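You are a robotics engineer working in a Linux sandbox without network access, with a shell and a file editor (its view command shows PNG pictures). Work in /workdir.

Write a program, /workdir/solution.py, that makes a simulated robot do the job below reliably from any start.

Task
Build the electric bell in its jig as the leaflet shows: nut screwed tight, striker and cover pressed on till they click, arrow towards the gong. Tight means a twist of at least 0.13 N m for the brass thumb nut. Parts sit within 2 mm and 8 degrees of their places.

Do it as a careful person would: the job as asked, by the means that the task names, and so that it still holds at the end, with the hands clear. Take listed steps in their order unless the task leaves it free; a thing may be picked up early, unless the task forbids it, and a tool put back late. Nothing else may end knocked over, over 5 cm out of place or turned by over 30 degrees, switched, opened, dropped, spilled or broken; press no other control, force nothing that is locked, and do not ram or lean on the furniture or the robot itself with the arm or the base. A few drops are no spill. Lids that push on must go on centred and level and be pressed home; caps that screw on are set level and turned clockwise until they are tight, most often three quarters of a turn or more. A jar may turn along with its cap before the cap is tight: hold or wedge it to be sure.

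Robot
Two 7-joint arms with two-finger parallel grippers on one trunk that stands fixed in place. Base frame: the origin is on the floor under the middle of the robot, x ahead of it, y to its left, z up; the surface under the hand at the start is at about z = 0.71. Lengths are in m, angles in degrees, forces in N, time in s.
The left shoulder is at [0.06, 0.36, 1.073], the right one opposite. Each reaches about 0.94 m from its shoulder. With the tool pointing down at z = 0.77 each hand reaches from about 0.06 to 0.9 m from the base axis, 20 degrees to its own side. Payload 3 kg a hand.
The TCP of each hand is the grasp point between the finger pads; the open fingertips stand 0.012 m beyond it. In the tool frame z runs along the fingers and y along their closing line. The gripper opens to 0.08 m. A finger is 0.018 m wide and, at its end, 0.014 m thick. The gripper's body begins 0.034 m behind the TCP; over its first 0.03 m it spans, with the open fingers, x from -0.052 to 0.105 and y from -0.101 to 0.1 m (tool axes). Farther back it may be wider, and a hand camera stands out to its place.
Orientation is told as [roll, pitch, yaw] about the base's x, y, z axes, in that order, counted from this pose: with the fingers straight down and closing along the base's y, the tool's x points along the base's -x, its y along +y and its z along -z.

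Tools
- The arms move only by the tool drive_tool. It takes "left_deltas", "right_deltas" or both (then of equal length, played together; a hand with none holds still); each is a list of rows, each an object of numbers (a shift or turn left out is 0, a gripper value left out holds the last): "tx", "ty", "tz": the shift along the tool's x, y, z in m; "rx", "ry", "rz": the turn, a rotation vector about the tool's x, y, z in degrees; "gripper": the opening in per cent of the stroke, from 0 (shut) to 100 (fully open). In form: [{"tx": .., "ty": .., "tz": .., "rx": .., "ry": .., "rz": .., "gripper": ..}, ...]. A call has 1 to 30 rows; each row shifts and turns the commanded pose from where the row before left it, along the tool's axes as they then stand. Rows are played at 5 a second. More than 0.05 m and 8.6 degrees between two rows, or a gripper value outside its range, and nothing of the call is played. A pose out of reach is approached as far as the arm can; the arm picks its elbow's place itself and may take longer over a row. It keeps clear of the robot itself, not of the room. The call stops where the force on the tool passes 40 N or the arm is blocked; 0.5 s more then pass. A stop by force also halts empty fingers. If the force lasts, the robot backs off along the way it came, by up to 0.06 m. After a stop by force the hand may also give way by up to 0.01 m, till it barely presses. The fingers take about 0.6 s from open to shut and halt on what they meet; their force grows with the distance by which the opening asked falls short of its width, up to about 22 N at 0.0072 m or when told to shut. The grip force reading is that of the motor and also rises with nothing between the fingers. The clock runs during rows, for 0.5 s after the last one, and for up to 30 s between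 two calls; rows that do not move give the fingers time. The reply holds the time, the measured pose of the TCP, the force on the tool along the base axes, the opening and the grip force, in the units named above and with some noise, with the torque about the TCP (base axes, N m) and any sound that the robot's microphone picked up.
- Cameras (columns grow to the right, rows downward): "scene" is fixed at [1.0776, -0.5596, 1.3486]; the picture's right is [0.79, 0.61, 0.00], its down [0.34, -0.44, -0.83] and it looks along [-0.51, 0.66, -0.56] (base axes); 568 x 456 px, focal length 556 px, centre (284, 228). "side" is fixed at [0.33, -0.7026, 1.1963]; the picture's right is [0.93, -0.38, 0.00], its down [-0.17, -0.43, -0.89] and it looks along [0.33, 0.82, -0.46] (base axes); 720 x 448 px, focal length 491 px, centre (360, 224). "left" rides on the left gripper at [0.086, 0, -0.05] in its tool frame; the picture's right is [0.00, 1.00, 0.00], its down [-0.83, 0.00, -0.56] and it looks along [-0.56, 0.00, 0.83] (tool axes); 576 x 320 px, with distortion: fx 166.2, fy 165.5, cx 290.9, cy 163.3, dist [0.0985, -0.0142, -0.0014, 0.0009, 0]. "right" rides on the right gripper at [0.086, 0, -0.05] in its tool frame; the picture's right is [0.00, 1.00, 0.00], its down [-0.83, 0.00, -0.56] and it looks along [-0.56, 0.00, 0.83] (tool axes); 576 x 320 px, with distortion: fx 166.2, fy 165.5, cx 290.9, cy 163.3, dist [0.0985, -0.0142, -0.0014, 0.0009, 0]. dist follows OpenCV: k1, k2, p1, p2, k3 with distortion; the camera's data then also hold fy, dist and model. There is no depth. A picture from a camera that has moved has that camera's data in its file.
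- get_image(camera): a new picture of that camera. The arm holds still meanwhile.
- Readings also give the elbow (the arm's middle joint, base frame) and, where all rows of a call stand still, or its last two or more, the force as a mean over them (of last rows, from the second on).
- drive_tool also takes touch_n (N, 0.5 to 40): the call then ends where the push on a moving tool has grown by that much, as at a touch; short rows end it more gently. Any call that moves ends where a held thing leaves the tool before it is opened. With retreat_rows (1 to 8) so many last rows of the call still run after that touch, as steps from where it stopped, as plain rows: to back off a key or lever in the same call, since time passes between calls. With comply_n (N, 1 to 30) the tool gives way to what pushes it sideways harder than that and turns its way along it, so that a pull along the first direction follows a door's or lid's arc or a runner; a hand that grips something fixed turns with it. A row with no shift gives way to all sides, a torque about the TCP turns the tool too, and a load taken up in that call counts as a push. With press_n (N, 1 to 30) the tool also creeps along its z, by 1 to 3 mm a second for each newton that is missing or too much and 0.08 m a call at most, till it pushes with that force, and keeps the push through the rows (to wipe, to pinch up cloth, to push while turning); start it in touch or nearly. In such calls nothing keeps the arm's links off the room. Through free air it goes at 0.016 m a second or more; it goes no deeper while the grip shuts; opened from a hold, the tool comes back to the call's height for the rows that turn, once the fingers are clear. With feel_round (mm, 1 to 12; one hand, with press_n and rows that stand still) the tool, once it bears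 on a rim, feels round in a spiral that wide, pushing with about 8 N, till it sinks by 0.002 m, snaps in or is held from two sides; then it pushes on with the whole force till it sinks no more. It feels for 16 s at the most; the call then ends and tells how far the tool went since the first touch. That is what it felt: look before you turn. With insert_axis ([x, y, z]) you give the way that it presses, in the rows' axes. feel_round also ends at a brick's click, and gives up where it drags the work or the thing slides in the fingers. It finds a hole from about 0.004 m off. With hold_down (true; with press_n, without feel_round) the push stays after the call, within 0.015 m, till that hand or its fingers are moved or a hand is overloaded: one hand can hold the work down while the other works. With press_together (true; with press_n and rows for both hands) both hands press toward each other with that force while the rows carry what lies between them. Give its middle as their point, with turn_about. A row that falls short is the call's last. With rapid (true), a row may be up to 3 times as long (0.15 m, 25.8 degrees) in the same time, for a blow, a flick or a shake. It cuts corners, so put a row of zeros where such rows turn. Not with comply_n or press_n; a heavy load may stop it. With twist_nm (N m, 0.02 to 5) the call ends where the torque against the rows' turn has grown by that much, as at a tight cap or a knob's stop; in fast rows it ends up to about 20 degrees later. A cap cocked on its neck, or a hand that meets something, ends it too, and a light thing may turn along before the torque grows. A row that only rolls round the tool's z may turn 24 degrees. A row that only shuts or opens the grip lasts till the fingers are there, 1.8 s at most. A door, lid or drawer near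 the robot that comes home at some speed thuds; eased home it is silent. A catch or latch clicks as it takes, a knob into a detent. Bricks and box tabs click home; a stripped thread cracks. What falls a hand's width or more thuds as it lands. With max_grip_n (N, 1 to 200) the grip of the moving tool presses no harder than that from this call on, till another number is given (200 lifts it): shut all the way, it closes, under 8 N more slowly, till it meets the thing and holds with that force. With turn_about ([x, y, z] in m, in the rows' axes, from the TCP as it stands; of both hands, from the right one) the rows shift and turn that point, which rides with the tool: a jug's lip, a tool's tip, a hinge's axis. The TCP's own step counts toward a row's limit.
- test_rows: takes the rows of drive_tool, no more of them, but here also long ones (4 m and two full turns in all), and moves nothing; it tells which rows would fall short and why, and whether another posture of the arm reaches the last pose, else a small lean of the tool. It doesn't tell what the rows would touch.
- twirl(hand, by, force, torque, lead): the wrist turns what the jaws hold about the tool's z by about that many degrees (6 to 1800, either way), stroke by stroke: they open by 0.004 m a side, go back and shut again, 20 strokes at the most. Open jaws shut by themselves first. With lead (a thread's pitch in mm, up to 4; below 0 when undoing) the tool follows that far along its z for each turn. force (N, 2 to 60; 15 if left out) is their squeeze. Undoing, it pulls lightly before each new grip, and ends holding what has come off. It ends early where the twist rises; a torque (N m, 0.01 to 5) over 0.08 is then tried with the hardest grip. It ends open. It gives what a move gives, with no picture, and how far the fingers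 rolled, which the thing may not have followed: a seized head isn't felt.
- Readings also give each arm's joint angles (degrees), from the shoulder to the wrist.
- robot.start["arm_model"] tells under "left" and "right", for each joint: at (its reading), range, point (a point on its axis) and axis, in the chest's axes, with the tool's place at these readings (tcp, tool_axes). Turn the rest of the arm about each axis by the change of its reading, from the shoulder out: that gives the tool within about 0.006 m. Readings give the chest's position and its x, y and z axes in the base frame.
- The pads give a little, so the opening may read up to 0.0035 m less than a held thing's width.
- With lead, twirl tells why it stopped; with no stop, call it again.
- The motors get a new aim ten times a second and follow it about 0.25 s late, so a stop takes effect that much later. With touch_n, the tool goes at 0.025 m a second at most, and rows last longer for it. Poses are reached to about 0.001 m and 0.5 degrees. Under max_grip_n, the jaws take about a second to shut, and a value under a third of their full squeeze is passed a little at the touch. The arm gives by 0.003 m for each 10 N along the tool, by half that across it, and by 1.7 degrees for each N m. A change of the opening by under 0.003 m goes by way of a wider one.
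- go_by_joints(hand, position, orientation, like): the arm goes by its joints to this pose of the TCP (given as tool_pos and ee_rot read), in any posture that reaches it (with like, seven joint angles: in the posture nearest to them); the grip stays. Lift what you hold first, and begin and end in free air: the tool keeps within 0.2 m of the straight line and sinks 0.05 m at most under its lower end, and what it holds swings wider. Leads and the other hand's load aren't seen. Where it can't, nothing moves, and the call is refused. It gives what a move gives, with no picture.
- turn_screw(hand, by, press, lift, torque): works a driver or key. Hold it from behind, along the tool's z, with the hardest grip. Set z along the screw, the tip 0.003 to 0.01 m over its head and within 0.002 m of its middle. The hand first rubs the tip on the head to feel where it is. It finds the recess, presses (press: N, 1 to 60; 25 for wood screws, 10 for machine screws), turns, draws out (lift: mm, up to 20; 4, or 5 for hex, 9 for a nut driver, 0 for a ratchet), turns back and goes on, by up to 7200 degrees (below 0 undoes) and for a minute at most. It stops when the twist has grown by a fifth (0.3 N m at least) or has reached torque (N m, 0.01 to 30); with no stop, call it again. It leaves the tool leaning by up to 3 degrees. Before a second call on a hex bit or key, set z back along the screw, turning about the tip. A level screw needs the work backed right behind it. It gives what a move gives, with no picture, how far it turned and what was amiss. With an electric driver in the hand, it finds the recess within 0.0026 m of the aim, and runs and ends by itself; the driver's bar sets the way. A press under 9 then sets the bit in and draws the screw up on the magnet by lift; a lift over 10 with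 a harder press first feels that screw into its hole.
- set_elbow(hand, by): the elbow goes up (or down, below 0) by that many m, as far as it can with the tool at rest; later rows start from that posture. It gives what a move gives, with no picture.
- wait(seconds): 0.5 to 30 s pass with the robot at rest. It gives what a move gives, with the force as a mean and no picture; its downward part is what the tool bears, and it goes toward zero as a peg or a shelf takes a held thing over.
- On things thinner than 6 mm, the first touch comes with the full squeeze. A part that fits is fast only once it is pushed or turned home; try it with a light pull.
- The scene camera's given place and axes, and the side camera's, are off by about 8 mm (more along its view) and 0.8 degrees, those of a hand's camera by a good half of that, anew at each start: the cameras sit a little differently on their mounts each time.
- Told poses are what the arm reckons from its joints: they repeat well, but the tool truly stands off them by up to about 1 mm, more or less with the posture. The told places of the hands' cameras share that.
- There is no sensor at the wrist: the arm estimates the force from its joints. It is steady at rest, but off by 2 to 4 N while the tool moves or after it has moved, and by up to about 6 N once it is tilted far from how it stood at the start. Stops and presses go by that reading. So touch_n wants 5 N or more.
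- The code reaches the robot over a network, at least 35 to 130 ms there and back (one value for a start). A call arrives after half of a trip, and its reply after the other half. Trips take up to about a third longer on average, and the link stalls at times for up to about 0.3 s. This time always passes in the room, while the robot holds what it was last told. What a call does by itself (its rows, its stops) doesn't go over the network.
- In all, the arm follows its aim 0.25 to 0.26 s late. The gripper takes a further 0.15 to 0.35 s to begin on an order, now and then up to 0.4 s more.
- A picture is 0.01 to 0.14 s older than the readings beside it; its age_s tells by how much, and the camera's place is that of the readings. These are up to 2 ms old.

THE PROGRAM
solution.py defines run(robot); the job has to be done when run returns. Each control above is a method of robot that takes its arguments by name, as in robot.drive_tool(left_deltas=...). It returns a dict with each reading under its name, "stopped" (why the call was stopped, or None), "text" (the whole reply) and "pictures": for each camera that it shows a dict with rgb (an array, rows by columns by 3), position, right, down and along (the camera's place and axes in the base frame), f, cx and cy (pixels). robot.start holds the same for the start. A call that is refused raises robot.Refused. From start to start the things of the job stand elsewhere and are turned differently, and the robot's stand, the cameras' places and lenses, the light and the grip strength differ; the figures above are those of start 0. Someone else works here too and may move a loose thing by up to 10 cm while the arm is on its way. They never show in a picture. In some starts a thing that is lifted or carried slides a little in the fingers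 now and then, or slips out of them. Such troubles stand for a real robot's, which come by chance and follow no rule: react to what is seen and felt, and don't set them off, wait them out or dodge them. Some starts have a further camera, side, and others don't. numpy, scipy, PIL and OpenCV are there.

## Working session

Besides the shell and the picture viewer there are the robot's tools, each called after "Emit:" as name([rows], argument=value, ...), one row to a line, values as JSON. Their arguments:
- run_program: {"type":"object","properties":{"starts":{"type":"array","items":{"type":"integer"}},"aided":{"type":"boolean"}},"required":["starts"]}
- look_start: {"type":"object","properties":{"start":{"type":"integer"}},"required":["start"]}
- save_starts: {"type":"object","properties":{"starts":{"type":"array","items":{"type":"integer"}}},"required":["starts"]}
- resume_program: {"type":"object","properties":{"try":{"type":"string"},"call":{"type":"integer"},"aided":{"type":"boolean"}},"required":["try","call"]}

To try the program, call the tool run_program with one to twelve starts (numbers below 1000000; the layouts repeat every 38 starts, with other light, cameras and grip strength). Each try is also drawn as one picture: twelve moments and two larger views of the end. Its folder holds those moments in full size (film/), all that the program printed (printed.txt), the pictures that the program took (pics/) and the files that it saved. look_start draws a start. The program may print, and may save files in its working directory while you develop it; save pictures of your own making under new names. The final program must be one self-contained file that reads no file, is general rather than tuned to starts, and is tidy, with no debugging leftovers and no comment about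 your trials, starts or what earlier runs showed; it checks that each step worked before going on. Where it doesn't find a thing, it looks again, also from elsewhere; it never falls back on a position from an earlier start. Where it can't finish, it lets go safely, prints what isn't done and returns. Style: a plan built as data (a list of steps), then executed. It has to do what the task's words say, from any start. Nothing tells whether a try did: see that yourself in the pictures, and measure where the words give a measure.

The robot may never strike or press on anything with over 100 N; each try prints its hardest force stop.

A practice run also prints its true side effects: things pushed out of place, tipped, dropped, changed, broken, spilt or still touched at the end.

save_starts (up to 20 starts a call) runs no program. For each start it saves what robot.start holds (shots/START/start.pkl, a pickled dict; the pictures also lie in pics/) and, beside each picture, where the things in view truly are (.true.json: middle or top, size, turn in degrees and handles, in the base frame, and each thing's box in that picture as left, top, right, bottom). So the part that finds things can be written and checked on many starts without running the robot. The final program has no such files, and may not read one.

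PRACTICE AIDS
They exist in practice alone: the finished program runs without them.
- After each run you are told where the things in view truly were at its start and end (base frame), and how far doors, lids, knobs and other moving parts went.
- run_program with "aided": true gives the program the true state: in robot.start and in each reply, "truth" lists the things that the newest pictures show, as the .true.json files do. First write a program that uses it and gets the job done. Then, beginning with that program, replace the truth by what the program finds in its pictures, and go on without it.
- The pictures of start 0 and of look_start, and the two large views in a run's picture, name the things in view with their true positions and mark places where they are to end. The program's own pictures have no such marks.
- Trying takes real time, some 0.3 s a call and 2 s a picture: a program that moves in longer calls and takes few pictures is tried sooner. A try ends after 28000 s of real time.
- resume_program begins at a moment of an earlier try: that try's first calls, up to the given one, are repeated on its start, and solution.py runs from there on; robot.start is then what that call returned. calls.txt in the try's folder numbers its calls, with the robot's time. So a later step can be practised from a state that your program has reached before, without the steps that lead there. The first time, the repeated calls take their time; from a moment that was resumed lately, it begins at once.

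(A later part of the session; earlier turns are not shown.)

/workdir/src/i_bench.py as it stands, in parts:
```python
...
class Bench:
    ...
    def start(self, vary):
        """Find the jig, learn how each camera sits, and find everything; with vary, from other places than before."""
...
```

Emit:
run_program(starts=[200,193,395,396,402,403,407,410,411])

```text
start 200: the program ran to its end; ended at 807 s after 358 calls; force stops 0; side effects: none; picture: runs/023_start200/film.png
truly, at the start (base frame, m): iron yoke middle [0.475, 0.265, 0.739], turned 2.0 degrees; bell coil middle [0.465, 0.023, 0.734], turned 25.0 degrees; bell coil middle [0.614, 0.101, 0.734], turned -10.0 degrees; white gong spacer middle [0.566, -0.209, 0.719], turned 108.0 degrees; chrome gong middle [0.48, -0.183, 0.731], turned -154.0 degrees; brass thumb nut middle [0.416, -0.214, 0.717], turned 8.0 degrees; bell striker middle [0.657, 0.167, 0.716], turned -101.0 degrees; red bell cover middle [0.657, -0.064, 0.746], turned -116.0 degrees; bell leaflet middle [0.527, 0.556, 0.843], turned -92.0 degrees; tape strip middle [0.807, -0.125, 0.8], turned -85.0 degrees; tape strip length middle [0.82, -0.124, 0.8], turned to -0.1 degrees (shut 0.0, open 110.0); wound coil middle [0.898, -0.126, 0.937], turned -90.0 degrees; wound coil middle [0.898, -0.226, 0.937], turned -90.0 degrees; brown scrap box middle [0.803, 0.456, 0.78], turned -86.0 degrees; wound coil middle [0.898, 0.274, 0.937], turned -90.0 degrees; started masking tape roll middle [0.726, -0.066, 0.714], turned -90.0 degrees
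truly, at the end (base frame, m): iron yoke middle [0.535, 0.102, 0.747], turned 90.0 degrees; bell coil middle [0.52, 0.102, 0.75], turned -90.0 degrees; bell coil middle [0.55, 0.102, 0.75], turned 90.0 degrees; white gong spacer middle [0.536, 0.037, 0.742], turned 122.0 degrees; chrome gong middle [0.535, 0.037, 0.744], turned 3.0 degrees; brass thumb nut middle [0.536, 0.037, 0.759], turned 113.0 degrees; bell striker middle [0.536, 0.095, 0.764], turned -90.0 degrees; red bell cover middle [0.536, 0.112, 0.757], turned -90.0 degrees; bell leaflet middle [0.527, 0.556, 0.843], turned -92.0 degrees; taped coil middle [0.18, 0.86, 0.757], turned -43.0 degrees; taped coil middle [0.135, 0.855, 0.757], turned 57.0 degrees; taped coil middle [0.09, 0.86, 0.757], turned 18.0 degrees; taped coil middle [0.155, 0.895, 0.757], turned -36.0 degrees
truly, parts that move: tape strip length turns from 0 (shut) to 110 (open) degrees: -0.1 at the start, -0.1 to -0.1 on the way, -0.1 at the end; tape strip length turns from 0 (shut) to 110 (open) degrees: -0.1 at the start, -0.1 to -0.1 on the way, -0.1 at the end; tape strip length turns from 0 (shut) to 110 (open) degrees: 0 at the start, 0 to 0 on the way, 0 at the end; tape strip length turns from 0 (shut) to 110 (open) degrees: -0.1 at the start, -0.1 to -0.1 on the way, -0.1 at the end; tape strip length turns from 0 (shut) to 110 (open) degrees: -0.1 at the start, -0.1 to -0.1 on the way, -0.1 at the end; tape strip length turns from 0 (shut) to 110 (open) degrees: -0.1 at the start, -0.1 to -0.1 on the way, -0.1 at the end; tape strip length turns from 0 (shut) to 110 (open) degrees: 0.1 at the start, 0.1 to 0.1 on the way, 0.1 at the end; tape strip length turns from 0 (shut) to 110 (open) degrees: 0.1 at the start, 0.1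 to 0.1 on the way, 0.1 at the end
The bell is built.

start 193: the program ran to its end; ended at 1047 s after 468 calls; force stops 0; side effects: none; picture: runs/023_start193/film.png
truly, at the start (base frame, m): iron yoke middle [0.493, 0.171, 0.739], turned 104.0 degrees; bell coil middle [0.466, -0.023, 0.719], turned 120.0 degrees; bell coil middle [0.631, 0.177, 0.734], turned 11.0 degrees; white gong spacer middle [0.472, 0.054, 0.718], turned -86.0 degrees; chrome gong middle [0.716, 0.139, 0.718], turned -136.0 degrees; brass thumb nut middle [0.638, -0.23, 0.717], turned -151.0 degrees; bell striker middle [0.663, 0.275, 0.731], turned -53.0 degrees; red bell cover middle [0.708, -0.102, 0.743], turned 133.0 degrees; bell leaflet middle [0.591, 0.554, 0.843], turned -90.0 degrees; black bell base middle [0.585, 0.073, 0.747], turned -90.0 degrees; bell board middle [0.585, 0.073, 0.724], turned -90.0 degrees; tape strip middle [0.858, -0.103, 0.8], turned -85.0 degrees; started masking tape roll middle [0.778, -0.065, 0.714], turned -89.0 degrees; tape strip length middle [0.87, -0.102, 0.8], turned to -0.1 degrees (shut 0.0, open 110.0); wound coil middle [0.948, -0.126, 0.937], turned -90.0 degrees; tape strip length middle [0.884, -0.027, 0.8], turned to 0.1 degrees (shut 0.0, open 110.0)
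truly, at the end (base frame, m): iron yoke middle [0.585, 0.102, 0.747], turned 90.0 degrees; bell coil middle [0.57, 0.102, 0.75], turned 90.0 degrees; bell coil middle [0.6, 0.102, 0.75], turned -90.0 degrees; white gong spacer middle [0.585, 0.037, 0.742], turned 54.0 degrees; chrome gong middle [0.585, 0.037, 0.744], turned 137.0 degrees; brass thumb nut middle [0.585, 0.037, 0.759], turned 9.0 degrees; bell striker middle [0.585, 0.095, 0.764], turned -90.0 degrees; red bell cover middle [0.585, 0.112, 0.757], turned -89.0 degrees; taped coil middle [0.23, 0.86, 0.757], turned -43.0 degrees; taped coil middle [0.185, 0.855, 0.757], turned 57.0 degrees; taped coil middle [0.14, 0.86, 0.757], turned 18.0 degrees; taped coil middle [0.09, 0.85, 0.757], turned -80.0 degrees
truly, parts that move: tape strip length turns from 0 (shut) to 110 (open) degrees: -0.1 at the start, -0.1 to -0.1 on the way, -0.1 at the end; tape strip length turns from 0 (shut) to 110 (open) degrees: 0.1 at the start, 0.1 to 0.1 on the way, 0.1 at the end; tape strip length turns from 0 (shut) to 110 (open) degrees: -0.1 at the start, -0.1 to -0.1 on the way, -0.1 at the end; tape strip length turns from 0 (shut) to 110 (open) degrees: -0.1 at the start, -0.1 to -0.1 on the way, -0.1 at the end; tape strip length turns from 0 (shut) to 110 (open) degrees: -0.1 at the start, -0.1 to -0.1 on the way, -0.1 at the end; tape strip length turns from 0 (shut) to 110 (open) degrees: -0.1 at the start, -0.1 to -0.1 on the way, -0.1 at the end; tape strip length turns from 0 (shut) to 110 (open) degrees: 0 at the start, 0 to 0 on the way, 0 at the end; tape strip length turns from 0 (shut) to 110 (open) degrees: -0.1 at the start, -0.1 to -0.1 on the way, -0.1 at the end
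nut: stopped in row 1 (right hand): the held thing left the tool; the commanded pose is now the measured one
nut: stopped in row 24 (right hand): the held thing left the tool; the commanded pose is now the measured one
The bell is built.

start 395: the program ran to its end; ended at 876 s after 385 calls; force stops 0; side effects: none; picture: runs/023_start395/film.png
truly, at the start (base frame, m): iron yoke middle [0.368, -0.104, 0.733], turned -52.0 degrees; bell coil middle [0.558, 0.172, 0.734], turned -6.0 degrees; bell coil middle [0.553, 0.029, 0.734], turned 123.0 degrees; white gong spacer middle [0.558, -0.063, 0.734], turned 59.0 degrees; chrome gong middle [0.538, -0.387, 0.718], turned 104.0 degrees; brass thumb nut middle [0.596, -0.192, 0.717], turned -41.0 degrees; bell striker middle [0.481, 0.106, 0.736], turned 76.0 degrees; red bell cover middle [0.521, -0.253, 0.748], turned -84.0 degrees; wound coil middle [0.848, 0.124, 0.937], turned -90.0 degrees; tape strip middle [0.757, 0.113, 0.8], turned -86.0 degrees; tape strip length middle [0.769, 0.114, 0.8], turned to -0.1 degrees (shut 0.0, open 110.0); tape strip middle [0.759, 0.099, 0.8], turned -86.0 degrees; turret clamp lever middle [0.872, 0.22, 0.914], turned to -0.0 degrees (shut 0.0, open 55.0); tape strip length middle [0.781, 0.115, 0.8], turned to 0.1 degrees (shut 0.0, open 110.0); tape strip length middle [0.771, 0.1, 0.8], turned to -0.1 degrees (shut 0.0, open 110.0); tape strip middle [0.76, 0.085, 0.8], turned -86.0 degrees
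truly, at the end (base frame, m): iron yoke middle [0.485, -0.047, 0.747], turned -90.0 degrees; bell coil middle [0.5, -0.048, 0.75], turned 90.0 degrees; bell coil middle [0.47, -0.047, 0.75], turned 90.0 degrees; white gong spacer middle [0.486, -0.113, 0.742], turned 125.0 degrees; chrome gong middle [0.485, -0.113, 0.744], turned -111.0 degrees; brass thumb nut middle [0.485, -0.112, 0.759], turned 22.0 degrees; bell striker middle [0.485, -0.054, 0.764], turned -91.0 degrees; red bell cover middle [0.485, -0.037, 0.757], turned -90.0 degrees; taped coil middle [0.13, 0.71, 0.757], turned -43.0 degrees; taped coil middle [0.085, 0.705, 0.757], turned 57.0 degrees; taped coil middle [0.105, 0.745, 0.757], turned -36.0 degrees; taped coil middle [0.04, 0.71, 0.757], turned 18.0 degrees; taped coil middle [0.06, 0.75, 0.757], turned -73.0 degrees; bell leaflet middle [0.475, 0.418, 0.843], turned -90.0 degrees; taped coil middle [-0.01, 0.7, 0.757], turned -80.0 degrees; taped coil middle [0.005, 0.745, 0.757], turned -56.0 degrees
truly, parts that move: tape strip length turns from 0 (shut) to 110 (open) degrees: -0.1 at the start, -0.1 to -0.1 on the way, -0.1 at the end; turret clamp lever turns from 0 (shut) to 55 (open) degrees: -0 at the start, -0 to -0 on the way, -0 at the end; tape strip length turns from 0 (shut) to 110 (open) degrees: 0.1 at the start, 0.1 to 0.1 on the way, 0.1 at the end; tape strip length turns from 0 (shut) to 110 (open) degrees: -0.1 at the start, -0.1 to -0.1 on the way, -0.1 at the end; tape strip length turns from 0 (shut) to 110 (open) degrees: -0.1 at the start, -0.1 to -0.1 on the way, -0.1 at the end; tape strip length turns from 0 (shut) to 110 (open) degrees: -0.1 at the start, -0.1 to -0.1 on the way, -0.1 at the end; tape strip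 length turns from 0 (shut) to 110 (open) degrees: 0.1 at the start, 0.1 to 0.1 on the way, 0.1 at the end; tape strip length turns from 0 (shut) to 110 (open) degrees: -0.1 at the start, -0.1 to -0.1 on the way, -0.1 at the end
The bell is built.

start 396: the program ran to its end; ended at 738 s after 340 calls; force stops 0; side effects: none; picture: runs/023_start396/film.png
truly, at the start (base frame, m): iron yoke middle [0.497, 0.026, 0.739], turned 63.0 degrees; bell coil middle [0.679, -0.049, 0.734], turned -113.0 degrees; bell coil middle [0.722, 0.014, 0.719], turned -179.0 degrees; white gong spacer middle [0.489, -0.16, 0.734], turned -99.0 degrees; chrome gong middle [0.5, -0.264, 0.733], turned -139.0 degrees; brass thumb nut middle [0.684, -0.104, 0.732], turned 25.0 degrees; bell striker middle [0.632, 0.133, 0.738], turned 151.0 degrees; red bell cover middle [0.566, -0.381, 0.733], turned 74.0 degrees; bell leaflet middle [0.575, 0.415, 0.843], turned -91.0 degrees; black bell base middle [0.585, -0.077, 0.747], turned -90.0 degrees; tape strip middle [0.857, -0.275, 0.8], turned -85.0 degrees; tape strip middle [0.858, -0.253, 0.8], turned -85.0 degrees; bell board middle [0.585, -0.077, 0.724], turned -90.0 degrees; tape strip length middle [0.87, -0.274, 0.8], turned to -0.1 degrees (shut 0.0, open 110.0); started masking tape roll middle [0.776, -0.216, 0.714], turned -90.0 degrees; tape strip length middle [0.87, -0.252, 0.8], turned to -0.1 degrees (shut 0.0, open 110.0)
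truly, at the end (base frame, m): iron yoke middle [0.585, -0.047, 0.747], turned 90.0 degrees; bell coil middle [0.6, -0.048, 0.75], turned 90.0 degrees; bell coil middle [0.57, -0.048, 0.75], turned -90.0 degrees; white gong spacer middle [0.586, -0.113, 0.742], turned -66.0 degrees; chrome gong middle [0.586, -0.113, 0.744], turned -113.0 degrees; brass thumb nut middle [0.585, -0.113, 0.759], turned -131.0 degrees; bell striker middle [0.585, -0.055, 0.764], turned -90.0 degrees; red bell cover middle [0.585, -0.038, 0.757], turned -90.0 degrees; taped coil middle [0.23, 0.71, 0.757], turned -43.0 degrees; taped coil middle [0.185, 0.705, 0.757], turned 57.0 degrees; taped coil middle [0.205, 0.745, 0.757], turned -36.0 degrees; taped coil middle [0.14, 0.71, 0.757], turned 18.0 degrees; taped coil middle [0.16, 0.75, 0.757], turned -73.0 degrees; taped coil middle [0.09, 0.7, 0.757], turned -80.0 degrees; taped coil middle [0.105, 0.745, 0.757], turned -56.0 degrees; taped coil middle [0.13, 0.79, 0.757], turned 41.0 degrees
truly, parts that move: tape strip length turns from 0 (shut) to 110 (open) degrees: -0.1 at the start, -0.1 to -0.1 on the way, -0.1 at the end; tape strip length turns from 0 (shut) to 110 (open) degrees: -0.1 at the start, -0.1 to -0.1 on the way, -0.1 at the end; tape strip length turns from 0 (shut) to 110 (open) degrees: -0.1 at the start, -0.1 to -0.1 on the way, -0.1 at the end; tape strip length turns from 0 (shut) to 110 (open) degrees: -0.1 at the start, -0.1 to -0.1 on the way, -0.1 at the end; tape strip length turns from 0 (shut) to 110 (open) degrees: -0.1 at the start, -0.1 to -0.1 on the way, -0.1 at the end; tape strip length turns from 0 (shut) to 110 (open) degrees: -0.1 at the start, -0.1 to -0.1 on the way, -0.1 at the end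; tape strip length turns from 0 (shut) to 110 (open) degrees: -0.1 at the start, -0.1 to -0.1 on the way, -0.1 at the end; tape strip length turns from 0 (shut) to 110 (open) degrees: 0.1 at the start, 0.1 to 0.1 on the way, 0.1 at the end
The bell is built.

start 402: the program ran to its end; ended at 736 s after 337 calls; force stops 0; side effects: none; picture: runs/023_start402/film.png
truly, at the start (base frame, m): iron yoke middle [0.47, 0.055, 0.734], turned 90.0 degrees; bell coil middle [0.49, -0.155, 0.734], turned 10.0 degrees; bell coil middle [0.565, -0.102, 0.734], turned 35.0 degrees; white gong spacer middle [0.604, -0.162, 0.734], turned -54.0 degrees; chrome gong middle [0.522, -0.29, 0.718], turned 58.0 degrees; brass thumb nut middle [0.513, -0.097, 0.732], turned -2.0 degrees; bell striker middle [0.722, 0.158, 0.72], turned 47.0 degrees; red bell cover middle [0.648, -0.28, 0.733], turned 63.0 degrees; black bell base middle [0.585, 0.023, 0.747], turned -90.0 degrees; bell board middle [0.585, 0.023, 0.724], turned -90.0 degrees; bell leaflet middle [0.569, 0.512, 0.843], turned -89.0 degrees; started masking tape roll middle [0.776, -0.116, 0.714], turned -90.0 degrees; wound coil middle [0.948, -0.276, 0.937], turned -90.0 degrees; wound coil middle [0.948, -0.176, 0.937], turned -90.0 degrees
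truly, at the end (base frame, m): iron yoke middle [0.585, 0.052, 0.747], turned 90.0 degrees; bell coil middle [0.57, 0.052, 0.75], turned 90.0 degrees; bell coil middle [0.6, 0.053, 0.75], turned -90.0 degrees; white gong spacer middle [0.585, -0.013, 0.742], turned -11.0 degrees; chrome gong middle [0.585, -0.013, 0.744], turned 106.0 degrees; brass thumb nut middle [0.586, -0.013, 0.759], turned -17.0 degrees; bell striker middle [0.585, 0.045, 0.764], turned -91.0 degrees; red bell cover middle [0.586, 0.062, 0.757], turned -90.0 degrees
truly, parts that move: tape strip end turns from 0 (shut) to 110 (open) degrees: -0 at the start, -0 to -0 on the way, -0 at the end; tape strip end turns from 0 (shut) to 110 (open) degrees: -0 at the start, -0 to -0 on the way, -0 at the end; tape strip end turns from 0 (shut) to 110 (open) degrees: -0 at the start, -0 to -0 on the way, -0 at the end; tape strip length turns from 0 (shut) to 110 (open) degrees: -0.1 at the start, -0.1 to -0.1 on the way, -0.1 at the end; tape strip end turns from 0 (shut) to 110 (open) degrees: -0 at the start, -0 to -0 on the way, -0 at the end; tape strip end turns from 0 (shut) to 110 (open) degrees: 53.2 at the start, 53.2 to 53.2 on the way, 53.2 at the end; tape strip end turns from 0 (shut) to 110 (open) degrees: 61.5 at the start, 61.5 to 61.5 on the way, 61.5 at the end; tape strip end turns from 0 (shut) to 110 (open) degrees: 49 at the start, 49 to 49 on the way, 49 at the end
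The bell is built.

start 403: the program ran to its end; ended at 942 s after 426 calls; force stops 1, the hardest at 40 N; side effects: none; picture: runs/023_start403/film.png
truly, at the start (base frame, m): iron yoke middle [0.611, 0.129, 0.739], turned 126.0 degrees; bell coil middle [0.611, -0.074, 0.734], turned -87.0 degrees; bell coil middle [0.415, 0.001, 0.719], turned 9.0 degrees; white gong spacer middle [0.616, -0.139, 0.734], turned -34.0 degrees; chrome gong middle [0.508, -0.118, 0.733], turned -168.0 degrees; brass thumb nut middle [0.661, -0.104, 0.717], turned -138.0 degrees; bell striker middle [0.579, 0.257, 0.735], turned 13.0 degrees; red bell cover middle [0.56, -0.202, 0.742], turned -91.0 degrees; tape strip length middle [0.82, -0.124, 0.8], turned to -0.1 degrees (shut 0.0, open 110.0); wound coil middle [0.898, -0.126, 0.937], turned -90.0 degrees; bell leaflet middle [0.518, 0.553, 0.843], turned -89.0 degrees; tape strip length middle [0.832, -0.123, 0.8], turned to 0.1 degrees (shut 0.0, open 110.0); started masking tape roll middle [0.726, -0.066, 0.714], turned -90.0 degrees; wound coil middle [0.898, -0.226, 0.937], turned -90.0 degrees; wound coil middle [0.898, -0.026, 0.937], turned -90.0 degrees; tape strip length middle [0.844, -0.1, 0.8], turned to -0.0 degrees (shut 0.0, open 110.0)
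truly, at the end (base frame, m): iron yoke middle [0.535, 0.102, 0.747], turned 91.0 degrees; bell coil middle [0.521, 0.102, 0.75], turned -89.0 degrees; bell coil middle [0.55, 0.102, 0.75], turned 91.0 degrees; white gong spacer middle [0.536, 0.038, 0.742], turned -44.0 degrees; chrome gong middle [0.536, 0.038, 0.744], turned 103.0 degrees; brass thumb nut middle [0.536, 0.037, 0.759], turned -156.0 degrees; bell striker middle [0.536, 0.095, 0.764], turned -89.0 degrees; red bell cover middle [0.535, 0.112, 0.757], turned -90.0 degrees; bell leaflet middle [0.518, 0.553, 0.843], turned -89.0 degrees; taped coil middle [0.18, 0.86, 0.757], turned -43.0 degrees; taped coil middle [0.135, 0.855, 0.757], turned 57.0 degrees; taped coil middle [0.09, 0.86, 0.757], turned 18.0 degrees; taped coil middle [0.155, 0.895, 0.757], turned -36.0 degrees
truly, parts that move: tape strip length turns from 0 (shut) to 110 (open) degrees: -0.1 at the start, -0.1 to -0.1 on the way, -0.1 at the end; tape strip length turns from 0 (shut) to 110 (open) degrees: 0.1 at the start, 0.1 to 0.1 on the way, 0.1 at the end; tape strip length turns from 0 (shut) to 110 (open) degrees: -0 at the start, -0 to -0 on the way, -0 at the end; tape strip end turns from 0 (shut) to 110 (open) degrees: -0 at the start, -0 to -0 on the way, -0 at the end; tape strip length turns from 0 (shut) to 110 (open) degrees: -0.2 at the start, -0.2 to -0.2 on the way, -0.2 at the end; tape strip length turns from 0 (shut) to 110 (open) degrees: -0.1 at the start, -0.1 to -0 on the way, -0.1 at the end; tape strip length turns from 0 (shut) to 110 (open) degrees: -0.1 at the start, -0.1 to -0.1 on the way, -0.1 at the end; tape strip length turns from 0 (shut) to 110 (open) degrees: 0 at the start, 0 to 0 on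 the way, 0 at the end
yoke: stopped in row 6 (left hand): the held thing left the tool; the commanded pose is now the measured one
gong: stopped in row 6 (right hand): the held thing left the tool; the commanded pose is now the measured one
gong: the grip on the gong did not close as it should
gong: stopped in row 1 (left hand): the held thing left the tool; the commanded pose is now the measured one
The bell is built.

start 407: the program ran to its end; ended at 856 s after 390 calls; force stops 0; side effects: none; picture: runs/023_start407/film.png
truly, at the start (base frame, m): iron yoke middle [0.548, 0.048, 0.734], turned 115.0 degrees; bell coil middle [0.53, 0.102, 0.734], turned 125.0 degrees; bell coil middle [0.355, 0.021, 0.734], turned -176.0 degrees; white gong spacer middle [0.341, -0.208, 0.734], turned -156.0 degrees; chrome gong middle [0.464, -0.246, 0.727], turned 1.0 degrees; brass thumb nut middle [0.555, -0.152, 0.717], turned 127.0 degrees; bell striker middle [0.536, 0.189, 0.726], turned -140.0 degrees; red bell cover middle [0.565, -0.039, 0.743], turned 44.0 degrees; wound coil middle [0.798, 0.224, 0.937], turned -90.0 degrees; wound coil middle [0.798, 0.124, 0.937], turned -90.0 degrees; turret clamp lever middle [0.822, 0.32, 0.914], turned to -0.0 degrees (shut 0.0, open 55.0); tape strip middle [0.707, 0.213, 0.8], turned -86.0 degrees; tape strip middle [0.709, 0.199, 0.8], turned -86.0 degrees; tape strip length middle [0.719, 0.214, 0.8], turned to -0.1 degrees (shut 0.0, open 110.0); tape strip middle [0.71, 0.184, 0.8], turned -86.0 degrees; tape strip length middle [0.721, 0.199, 0.8], turned to -0.1 degrees (shut 0.0, open 110.0)
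truly, at the end (base frame, m): iron yoke middle [0.435, 0.052, 0.747], turned 90.0 degrees; bell coil middle [0.45, 0.053, 0.75], turned 90.0 degrees; bell coil middle [0.42, 0.052, 0.75], turned -90.0 degrees; white gong spacer middle [0.436, -0.013, 0.742], turned 105.0 degrees; chrome gong middle [0.436, -0.013, 0.744], turned 3.0 degrees; brass thumb nut middle [0.436, -0.013, 0.759], turned -16.0 degrees; bell striker middle [0.435, 0.045, 0.764], turned -91.0 degrees; red bell cover middle [0.436, 0.062, 0.757], turned -90.0 degrees; bell leaflet middle [0.439, 0.504, 0.843], turned -91.0 degrees; taped coil middle [0.08, 0.81, 0.757], turned -43.0 degrees; taped coil middle [0.035, 0.805, 0.757], turned 57.0 degrees
truly, parts that move: turret clamp lever turns from 0 (shut) to 55 (open) degrees: -0 at the start, -0 to -0 on the way, -0 at the end; tape strip length turns from 0 (shut) to 110 (open) degrees: -0.1 at the start, -0.1 to -0.1 on the way, -0.1 at the end; tape strip length turns from 0 (shut) to 110 (open) degrees: -0.1 at the start, -0.1 to -0.1 on the way, -0.1 at the end; tape strip length turns from 0 (shut) to 110 (open) degrees: -0.1 at the start, -0.1 to -0.1 on the way, -0.1 at the end; tape strip length turns from 0 (shut) to 110 (open) degrees: 0.1 at the start, 0.1 to 0.1 on the way, 0.1 at the end; tape strip length turns from 0 (shut) to 110 (open) degrees: -0.1 at the start, -0.1 to -0.1 on the way, -0.1 at the end; tape strip length turns from 0 (shut) to 110 (open) degrees: 0.1 at the start, 0.1 to 0.1 on the way, 0.1 at the end; tape strip length turns from 0 (shut) to 110 (open) degrees: -0.1 at the start, -0.1 to -0.1 on the way, -0.1 at the end
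The bell is built.

start 410: the program ran to its end; ended at 779 s after 359 calls; force stops 0; side effects: none; picture: runs/023_start410/film.png
truly, at the start (base frame, m): iron yoke middle [0.417, -0.019, 0.732], turned -46.0 degrees; bell coil middle [0.665, 0.049, 0.719], turned -75.0 degrees; bell coil middle [0.563, -0.201, 0.734], turned -60.0 degrees; white gong spacer middle [0.447, -0.289, 0.734], turned -125.0 degrees; chrome gong middle [0.483, -0.383, 0.718], turned -24.0 degrees; brass thumb nut middle [0.609, -0.217, 0.732], turned -79.0 degrees; bell striker middle [0.583, 0.08, 0.731], turned 124.0 degrees; red bell cover middle [0.664, -0.047, 0.743], turned 56.0 degrees; wound coil middle [0.898, 0.124, 0.937], turned -90.0 degrees; wound coil middle [0.898, 0.024, 0.937], turned -90.0 degrees; turret clamp lever middle [0.922, 0.22, 0.914], turned to -0.0 degrees (shut 0.0, open 55.0); tape strip middle [0.809, 0.041, 0.8], turned -86.0 degrees; tape strip middle [0.807, 0.012, 0.8], turned -87.0 degrees; tape strip end middle [0.883, 0.078, 0.8], turned to -0.0 degrees (shut 0.0, open 110.0); wound coil middle [0.898, -0.076, 0.937], turned -90.0 degrees; green start button middle [0.954, 0.275, 0.931], slid to -0.0 (shut 0.0, open 0.004)
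truly, at the end (base frame, m): iron yoke middle [0.535, -0.049, 0.747], turned -90.0 degrees; bell coil middle [0.55, -0.049, 0.75], turned -89.0 degrees; bell coil middle [0.52, -0.048, 0.75], turned -90.0 degrees; white gong spacer middle [0.536, -0.114, 0.742], turned 19.0 degrees; chrome gong middle [0.535, -0.114, 0.744], turned -46.0 degrees; brass thumb nut middle [0.535, -0.113, 0.759], turned -84.0 degrees; bell striker middle [0.536, -0.055, 0.764], turned -90.0 degrees; red bell cover middle [0.536, -0.038, 0.757], turned -90.0 degrees; taped coil middle [0.18, 0.71, 0.757], turned -43.0 degrees; taped coil middle [0.135, 0.705, 0.757], turned 57.0 degrees
truly, parts that move: turret clamp lever turns from 0 (shut) to 55 (open) degrees: -0 at the start, -0 to -0 on the way, -0 at the end; tape strip end turns from 0 (shut) to 110 (open) degrees: -0 at the start, -0 to -0 on the way, -0 at the end; green start button slides from 0 (shut) to 4 (open) mm: -0 at the start, -0 to -0 on the way, -0 at the end; tape strip length turns from 0 (shut) to 110 (open) degrees: -0.1 at the start, -0.1 to -0.1 on the way, -0.1 at the end; tape strip length turns from 0 (shut) to 110 (open) degrees: -0.1 at the start, -0.1 to -0.1 on the way, -0.1 at the end; tape strip length turns from 0 (shut) to 110 (open) degrees: -0.1 at the start, -0.1 to -0.1 on the way, -0.1 at the end; tape strip length turns from 0 (shut) to 110 (open) degrees: -0.1 at the start, -0.1 to -0.1 on the way, -0.1 at the end; tape strip length turns from 0 (shut) to 110 (open) degrees: -0.1 at the start, -0.1 to -0.1 on the way, -0.1 at the end
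The bell is built.

start 411: the program ran to its end; ended at 953 s after 415 calls; force stops 0; side effects: none; picture: runs/023_start411/film.png
truly, at the start (base frame, m): iron yoke middle [0.625, 0.295, 0.716], turned -100.0 degrees; bell coil middle [0.485, 0.257, 0.734], turned 55.0 degrees; bell coil middle [0.628, 0.084, 0.734], turned -112.0 degrees; white gong spacer middle [0.466, -0.029, 0.734], turned 157.0 degrees; chrome gong middle [0.424, -0.146, 0.729], turned -50.0 degrees; brass thumb nut middle [0.674, -0.083, 0.717], turned -51.0 degrees; bell striker middle [0.635, 0.017, 0.726], turned -141.0 degrees; red bell cover middle [0.659, -0.163, 0.743], turned -165.0 degrees; wound coil middle [0.898, -0.176, 0.937], turned -90.0 degrees; wound coil middle [0.898, -0.276, 0.937], turned -90.0 degrees; tape strip middle [0.807, -0.175, 0.8], turned -85.0 degrees; wound coil middle [0.898, -0.076, 0.937], turned -90.0 degrees; tape strip middle [0.808, -0.153, 0.8], turned -85.0 degrees; tape strip length middle [0.832, -0.151, 0.8], turned to 0.1 degrees (shut 0.0, open 110.0); tape strip middle [0.809, -0.063, 0.8], turned -87.0 degrees; tape strip middle [0.81, -0.049, 0.8], turned -86.0 degrees
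truly, at the end (base frame, m): iron yoke middle [0.535, 0.053, 0.747], turned 91.0 degrees; bell coil middle [0.52, 0.053, 0.75], turned -89.0 degrees; bell coil middle [0.55, 0.053, 0.75], turned -89.0 degrees; white gong spacer middle [0.535, -0.013, 0.742], turned 78.0 degrees; chrome gong middle [0.535, -0.013, 0.744], turned 22.0 degrees; brass thumb nut middle [0.535, -0.013, 0.759], turned -89.0 degrees; bell striker middle [0.536, 0.045, 0.764], turned -90.0 degrees; red bell cover middle [0.535, 0.062, 0.757], turned -90.0 degrees; bell leaflet middle [0.525, 0.518, 0.843], turned -90.0 degrees; taped coil middle [0.04, 0.8, 0.757], turned -80.0 degrees
truly, parts that move: tape strip length turns from 0 (shut) to 110 (open) degrees: 0.1 at the start, -0.1 to 0.1 on the way, -0.1 at the end; turret clamp lever turns from 0 (shut) to 55 (open) degrees: -0 at the start, -0 to -0 on the way, -0 at the end; green start button slides from 0 (shut) to 4 (open) mm: -0 at the start, -0 to -0 on the way, -0 at the end; red stop button slides from 0 (shut) to 4 (open) mm: -0 at the start, -0 to -0 on the way, -0 at the end; yellow reset button slides from 0 (shut) to 4 (open) mm: -0 at the start, -0 to -0 on the way, -0 at the end; tape strip length turns from 0 (shut) to 110 (open) degrees: -0.1 at the start, -0.1 to -0.1 on the way, -0.1 at the end; tape strip length turns from 0 (shut) to 110 (open) degrees: -0.1 at the start, -0.1 to -0.1 on the way, -0.1 at the end; tape strip length turns from 0 (shut) to 110 (open) degrees: 0.1 at the start, 0.1 to 0.1 on the way, 0.1 at the end
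coil: the coil is not where it was
The bell is built.
```

```bash
cd /workdir; cat runs/023_start403/printed.txt; grep -v "drive_tool$\|wait$\|get_image$\|go_by_joints$" runs/023_start403/calls.txt | head -40; ls runs/023_start403/film runs/023_start403/pics | head -150 | tr '\n' ' '
```

```text
yoke: stopped in row 6 (left hand): the held thing left the tool; the commanded pose is now the measured one
gong: stopped in row 6 (right hand): the held thing left the tool; the commanded pose is now the measured one
gong: the grip on the gong did not close as it should
gong: stopped in row 1 (left hand): the held thing left the tool; the commanded pose is now the measured one
The bell is built.
342 746.3 s twirl
344 772.4 s twirl
346 787.5 s twirl
runs/023_start403/film: 00_0s.png 01_25s.png 02_60s.png 03_112s.png 04_166s.png 05_207s.png 06_292s.png 07_370s.png 08_525s.png 09_659s.png 10_880s.png 11_942s.png  runs/023_start403/pics: 000_left.json 000_left.png 000_right.json 000_right.png 000_scene.json 000_scene.png 000_side.json 000_side.png 005_right.json 005_right.png 009_right.json 009_right.png 013_right.json 013_right.png 016_right.json 016_right.png 020_right.json 020_right.png 029_left.json 029_left.png 033_left.json 033_left.png 036_left.json 036_left.png 040_left.json 040_left.png 044_left.json 044_left.png 048_left.json 048_left.png 052_left.json 052_left.png 057_left.json 057_left.png 067_left.json 067_left.png 071_left.json 071_left.png 079_right.json 079_right.png 082_right.json 082_right.png 086_right.json 086_right.png 095_right.json 095_right.png 105_right.json 105_right.png 110_right.json 110_right.png 113_right.json 113_right.png 117_right.json 117_right.png 122_right.json 122_right.png 130_right.json 130_right.png 138_right.json 138_right.png 142_right.json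 142_right.png 146_right.json 146_right.png 150_right.json 150_right.png 153_right.json 153_right.png 163_right.json 163_right.png 172_right.json 172_right.png 176_right.json 176_right.png 179_right.json 179_right.png 182_right.json 182_right.png 187_right.json 187_right.png 194_right.json 194_right.png 204_right.json 204_right.png 207_right.json 207_right.png 210_right.json 210_right.png 214_right.json 214_right.png 217_right.json 217_right.png 226_right.json 226_right.png 229_right.json 229_right.png 235_right.json 235_right.png 243_right.json 243_right.png 246_right.json 246_right.png 250_right.json 250_right.png 258_right.json 258_right.png 262_right.json 262_right.png 271_left.json 271_left.png 274_left.json 274_left.png 278_left.json 278_left.png 291_right.json 291_right.png 294_right.json 294_right.png 298_right.json 298_right.png 306_right.json 306_right.png 314_right.json 314_right.png 317_right.json 317_right.png 321_right.json 321_right.png 325_right.json 325_right.png 328_right.json 328_right.png 335_right.json 335_right.png 398_right.json 
```

View /workdir/runs/023_start403/film.png

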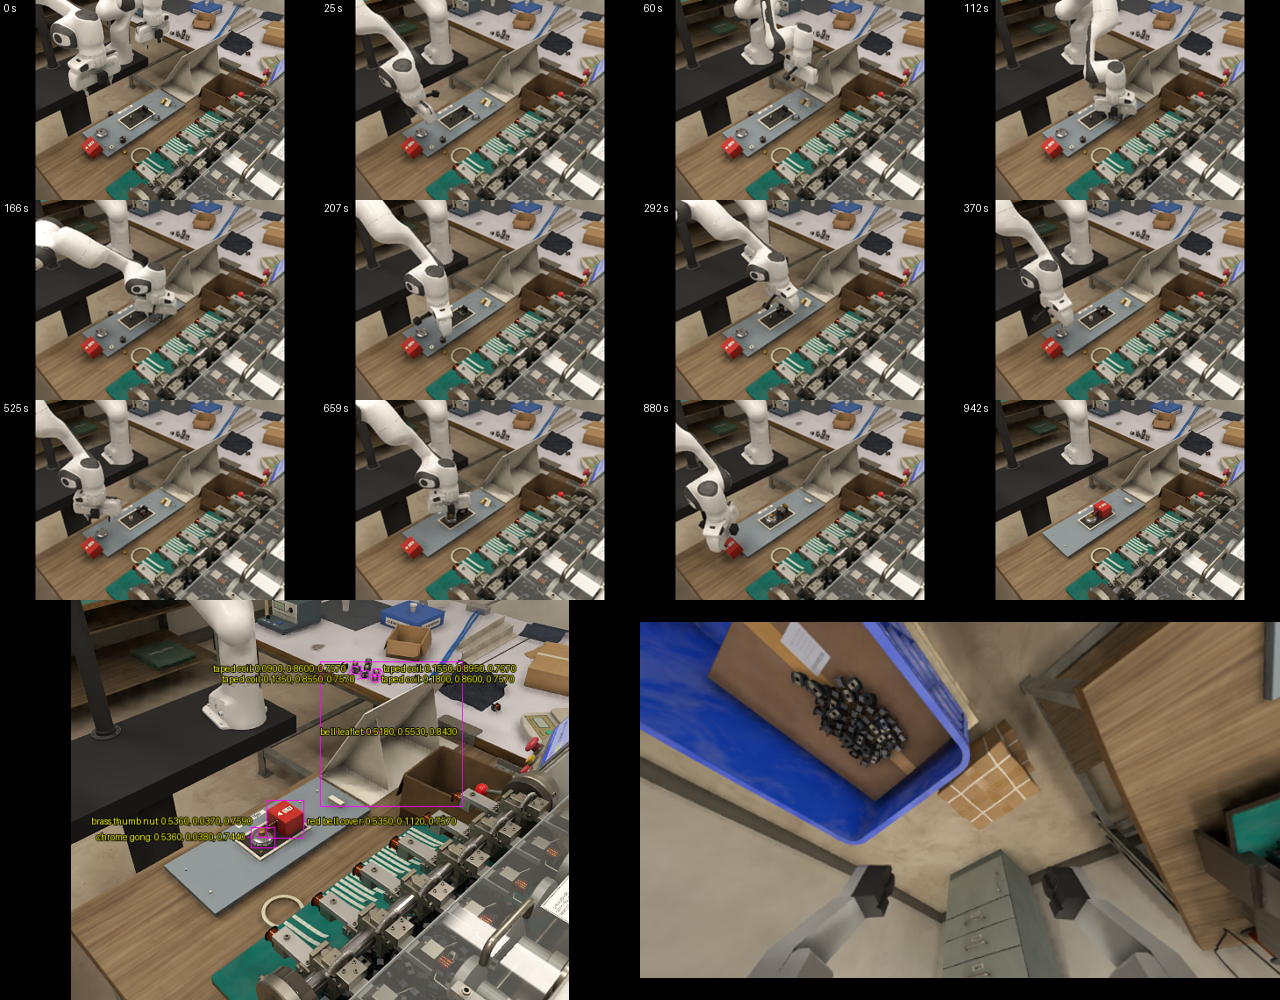

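```bash
cd /workdir; python3 - <<'P'
import cv2,glob,numpy as np,os
fs=[f for f in sorted(glob.glob('runs/023_start403/pics/*.png')) if 214<=int(os.path.basename(f)[:3])<=335]
ims=[]
for f in fs:
    im=cv2.imread(f)[40:300,110:470].copy(); cv2.putText(im,os.path.basename(f)[:-4],(3,14),0,.5,(0,255,255),1); ims.append(im)
while len(ims)%5: ims.append(ims[0]*0)
cv2.imwrite('pics/m.png',np.vstack([np.hstack(ims[i:i+5]) for i in range(0,len(ims),5)])); print(len(fs))
P
sed -n 205,300p runs/023_start403/calls.txt | tr '\n' ';'
```

```text
23
205 425.7 s go_by_joints;206 426.8 s wait;207 426.9 s get_image;208 431.2 s drive_tool;209 432.3 s wait;210 432.4 s get_image;211 438.8 s drive_tool;212 439.9 s wait;213 440.0 s get_image;214 444.5 s drive_tool;215 446.2 s drive_tool;216 448.3 s drive_tool;217 449.1 s drive_tool;218 450.5 s drive_tool;219 452.9 s drive_tool;220 454.0 s wait;221 454.1 s get_image;222 458.4 s drive_tool;223 460.2 s go_by_joints;224 461.4 s wait;225 461.5 s get_image;226 472.6 s drive_tool;227 473.4 s drive_tool;228 477.2 s go_by_joints;229 480.5 s go_by_joints;230 483.5 s drive_tool;231 484.3 s drive_tool;232 485.4 s wait;233 485.6 s get_image;234 489.9 s drive_tool;235 491.0 s wait;236 491.1 s get_image;237 497.3 s drive_tool;238 498.4 s wait;239 498.6 s get_image;240 503.1 s drive_tool;241 504.8 s drive_tool;242 506.7 s drive_tool;243 507.7 s drive_tool;244 508.5 s drive_tool;245 509.9 s drive_tool;246 514.2 s drive_tool;247 517.3 s go_by_joints;248 521.1 s go_by_joints;249 524.9 s drive_tool;250 526.0 s wait;251 526.1 s get_image;252 530.5 s drive_tool;253 531.6 s wait;254 531.7 s get_image;255 538.1 s drive_tool;256 541.5 s drive_tool;257 542.6 s wait;258 542.7 s get_image;259 547.2 s drive_tool;260 548.9 s drive_tool;261 550.8 s drive_tool;262 555.0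 s drive_tool;263 557.2 s drive_tool;264 558.3 s wait;265 558.4 s get_image;266 560.1 s drive_tool;267 564.1 s drive_tool;268 565.0 s drive_tool;269 566.2 s drive_tool;270 568.0 s drive_tool;271 569.7 s drive_tool;272 570.9 s wait;273 571.0 s get_image;274 575.3 s drive_tool;275 576.4 s wait;276 576.5 s get_image;277 581.2 s drive_tool;278 582.3 s drive_tool;279 583.4 s wait;280 583.5 s get_image;281 587.9 s drive_tool;282 589.0 s wait;283 589.1 s get_image;284 596.3 s drive_tool;285 597.4 s wait;286 597.5 s get_image;287 602.2 s drive_tool;288 603.4 s drive_tool;289 605.3 s drive_tool;290 607.6 s drive_tool;291 609.2 s drive_tool;292 610.3 s wait;293 610.4 s get_image;294 612.2 s drive_tool;295 615.4 s drive_tool;296 617.4 s drive_tool;297 618.2 s drive_tool;298 620.3 s drive_tool;299 621.3 s drive_tool;300 622.1 s drive_tool;
```

View /workdir/pics/m.png

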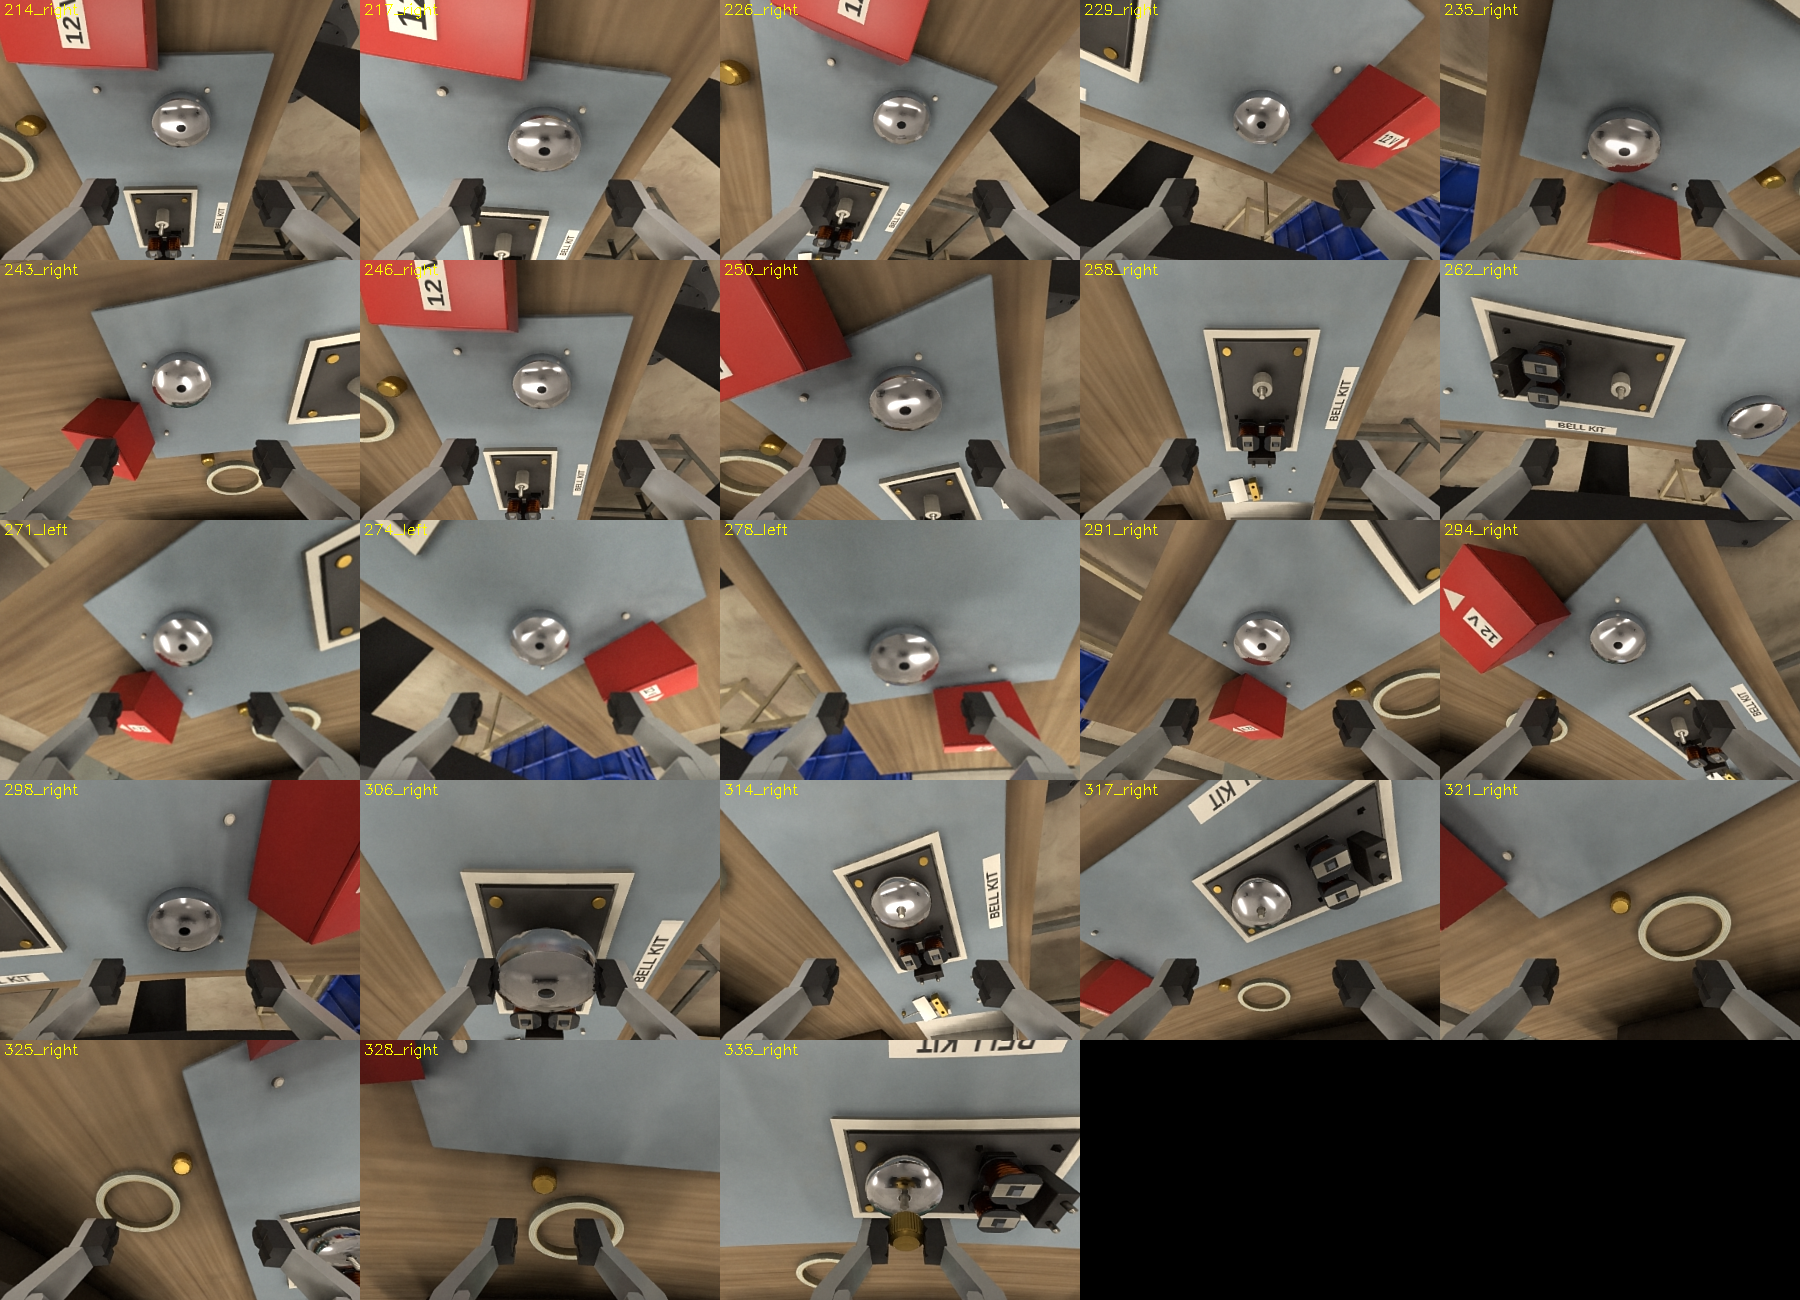

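```bash
cd /workdir; python3 - <<'P'
import glob,os
fs=sorted((os.path.basename(f)[:-4] for f in glob.glob('runs/023_start403/pics/*.png') if '/000_' not in f),key=lambda n:int(n.split('_')[0]))
calls=[l.split() for l in open('runs/023_start403/calls.txt')]
k=0;out=[];t0=0
for c in calls:
    t=float(c[1]); s='%s:%s(%.1f)'%(c[0],c[3][:2],t-t0); t0=t
    if c[3]=='get_image': s='[%s]\n'%fs[k]; k+=1
    if c[3]!='wait' and int(c[0])>170: out.append(s)
print(' '.join(out))
P
```

```text
[204_right]
 172:dr(4.3) [207_right]
 175:dr(3.6) [210_right]
 178:dr(4.2) [214_right]
 181:dr(4.7) [217_right]
 184:dr(4.5) 185:dr(1.9) 186:dr(2.5) 187:dr(0.8) 188:dr(1.4) 189:dr(1.7) [226_right]
 192:dr(4.3) [229_right]
 195:dr(6.4) 196:dr(6.7) 197:dr(0.8) [235_right]
 200:dr(4.4) 201:dr(1.0) 202:dr(0.8) 203:dr(1.8) 204:dr(3.5) 205:go(2.1) [243_right]
 208:dr(4.3) [246_right]
 211:dr(6.4) [250_right]
 214:dr(4.5) 215:dr(1.7) 216:dr(2.1) 217:dr(0.8) 218:dr(1.4) 219:dr(2.4) [258_right]
 222:dr(4.3) 223:go(1.8) [262_right]
 226:dr(11.1) 227:dr(0.8) 228:go(3.8) 229:go(3.3) 230:dr(3.0) 231:dr(0.8) [271_left]
 234:dr(4.3) [274_left]
 237:dr(6.2) [278_left]
 240:dr(4.5) 241:dr(1.7) 242:dr(1.9) 243:dr(1.0) 244:dr(0.8) 245:dr(1.4) 246:dr(4.3) 247:go(3.1) 248:go(3.8) 249:dr(3.8) [291_right]
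 252:dr(4.4) [294_right]
 255:dr(6.4) 256:dr(3.4) [298_right]
 259:dr(4.5) 260:dr(1.7) 261:dr(1.9) 262:dr(4.2) 263:dr(2.2) [306_right]
 266:dr(1.7) 267:dr(4.0) 268:dr(0.9) 269:dr(1.2) 270:dr(1.8) 271:dr(1.7) [314_right]
 274:dr(4.3) [317_right]
 277:dr(4.7) 278:dr(1.1) [321_right]
 281:dr(4.4) [325_right]
 284:dr(7.2) [328_right]
 287:dr(4.7) 288:dr(1.2) 289:dr(1.9) 290:dr(2.3) 291:dr(1.6) [335_right]
 294:dr(1.8) 295:dr(3.2) 296:dr(2.0) 297:dr(0.8) 298:dr(2.1) 299:dr(1.0) 300:dr(0.8) 301:dr(3.0) 302:dr(1.3) 303:dr(6.4) 304:dr(1.9) 305:dr(0.8) 306:dr(2.8) 307:dr(1.2) 308:dr(6.7) 309:dr(1.5) 310:dr(0.8) 311:dr(2.9) 312:dr(1.2) 313:dr(6.7) 314:dr(1.2) 315:dr(0.8) 316:dr(2.8) 317:dr(1.2) 318:dr(6.6) 319:dr(1.2) 320:dr(0.9) 321:dr(2.8) 322:dr(1.2) 323:dr(6.6) 324:dr(1.2) 325:dr(0.8) 326:dr(3.0) 327:dr(1.2) 328:dr(7.4) 329:dr(1.9) 330:dr(0.9) 331:dr(2.8) 332:dr(1.2) 333:dr(6.6) 334:dr(1.2) 335:dr(0.8) 336:dr(2.8) 337:dr(1.2) 338:dr(5.7) 339:dr(1.2) 340:dr(0.8) 341:dr(1.4) 342:tw(19.6) 343:dr(0.8) 344:tw(25.3) 345:dr(0.8) 346:tw(14.3) 347:dr(1.0) 348:dr(1.8) 349:dr(1.9) [398_right]
 352:dr(4.4) [401_right]
 355:dr(4.2) [404_right]
 358:dr(3.6) [407_right]
 361:dr(6.3) [410_right]
 364:dr(4.6) 365:dr(1.2) 366:dr(1.9) 367:dr(4.4) 368:dr(1.1) [418_right]
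 371:dr(1.9) 372:dr(3.0) 373:dr(0.8) 374:dr(1.2) 375:dr(1.9) 376:dr(1.7) 377:dr(0.9) 378:dr(4.3) 379:dr(1.3) 380:dr(1.9) 381:dr(0.8) 382:dr(1.8) 383:dr(1.4) [433_right]
 386:dr(4.3) [436_right]
 389:dr(5.0) [439_right]
 392:dr(4.2) [442_right]
 395:dr(7.1) 396:dr(3.4) [447_right]
 399:dr(4.6) 400:dr(1.7) 401:dr(1.9) 402:dr(3.5) [453_right]
 405:dr(1.7) 406:dr(6.6) 407:dr(3.0) 408:dr(1.4) 409:dr(0.8) 410:dr(1.5) 411:dr(1.8) 412:dr(1.8) 413:dr(3.9) 414:dr(1.2) 415:dr(1.8) 416:dr(0.8) 417:dr(1.8) 418:dr(1.7) 419:dr(0.8) [471_right]
 422:dr(4.3) [474_right]
 425:dr(4.4) 426:go(3.3)
```

```bash
cd /workdir; cat > solution.py <<'P'
def run(robot):
    print(robot.start['text'])
    print(robot.wait(seconds=1)['text'])
    robot.get_image(camera='right')
    robot.get_image(camera='scene')
P
```

```text
(no output)
```

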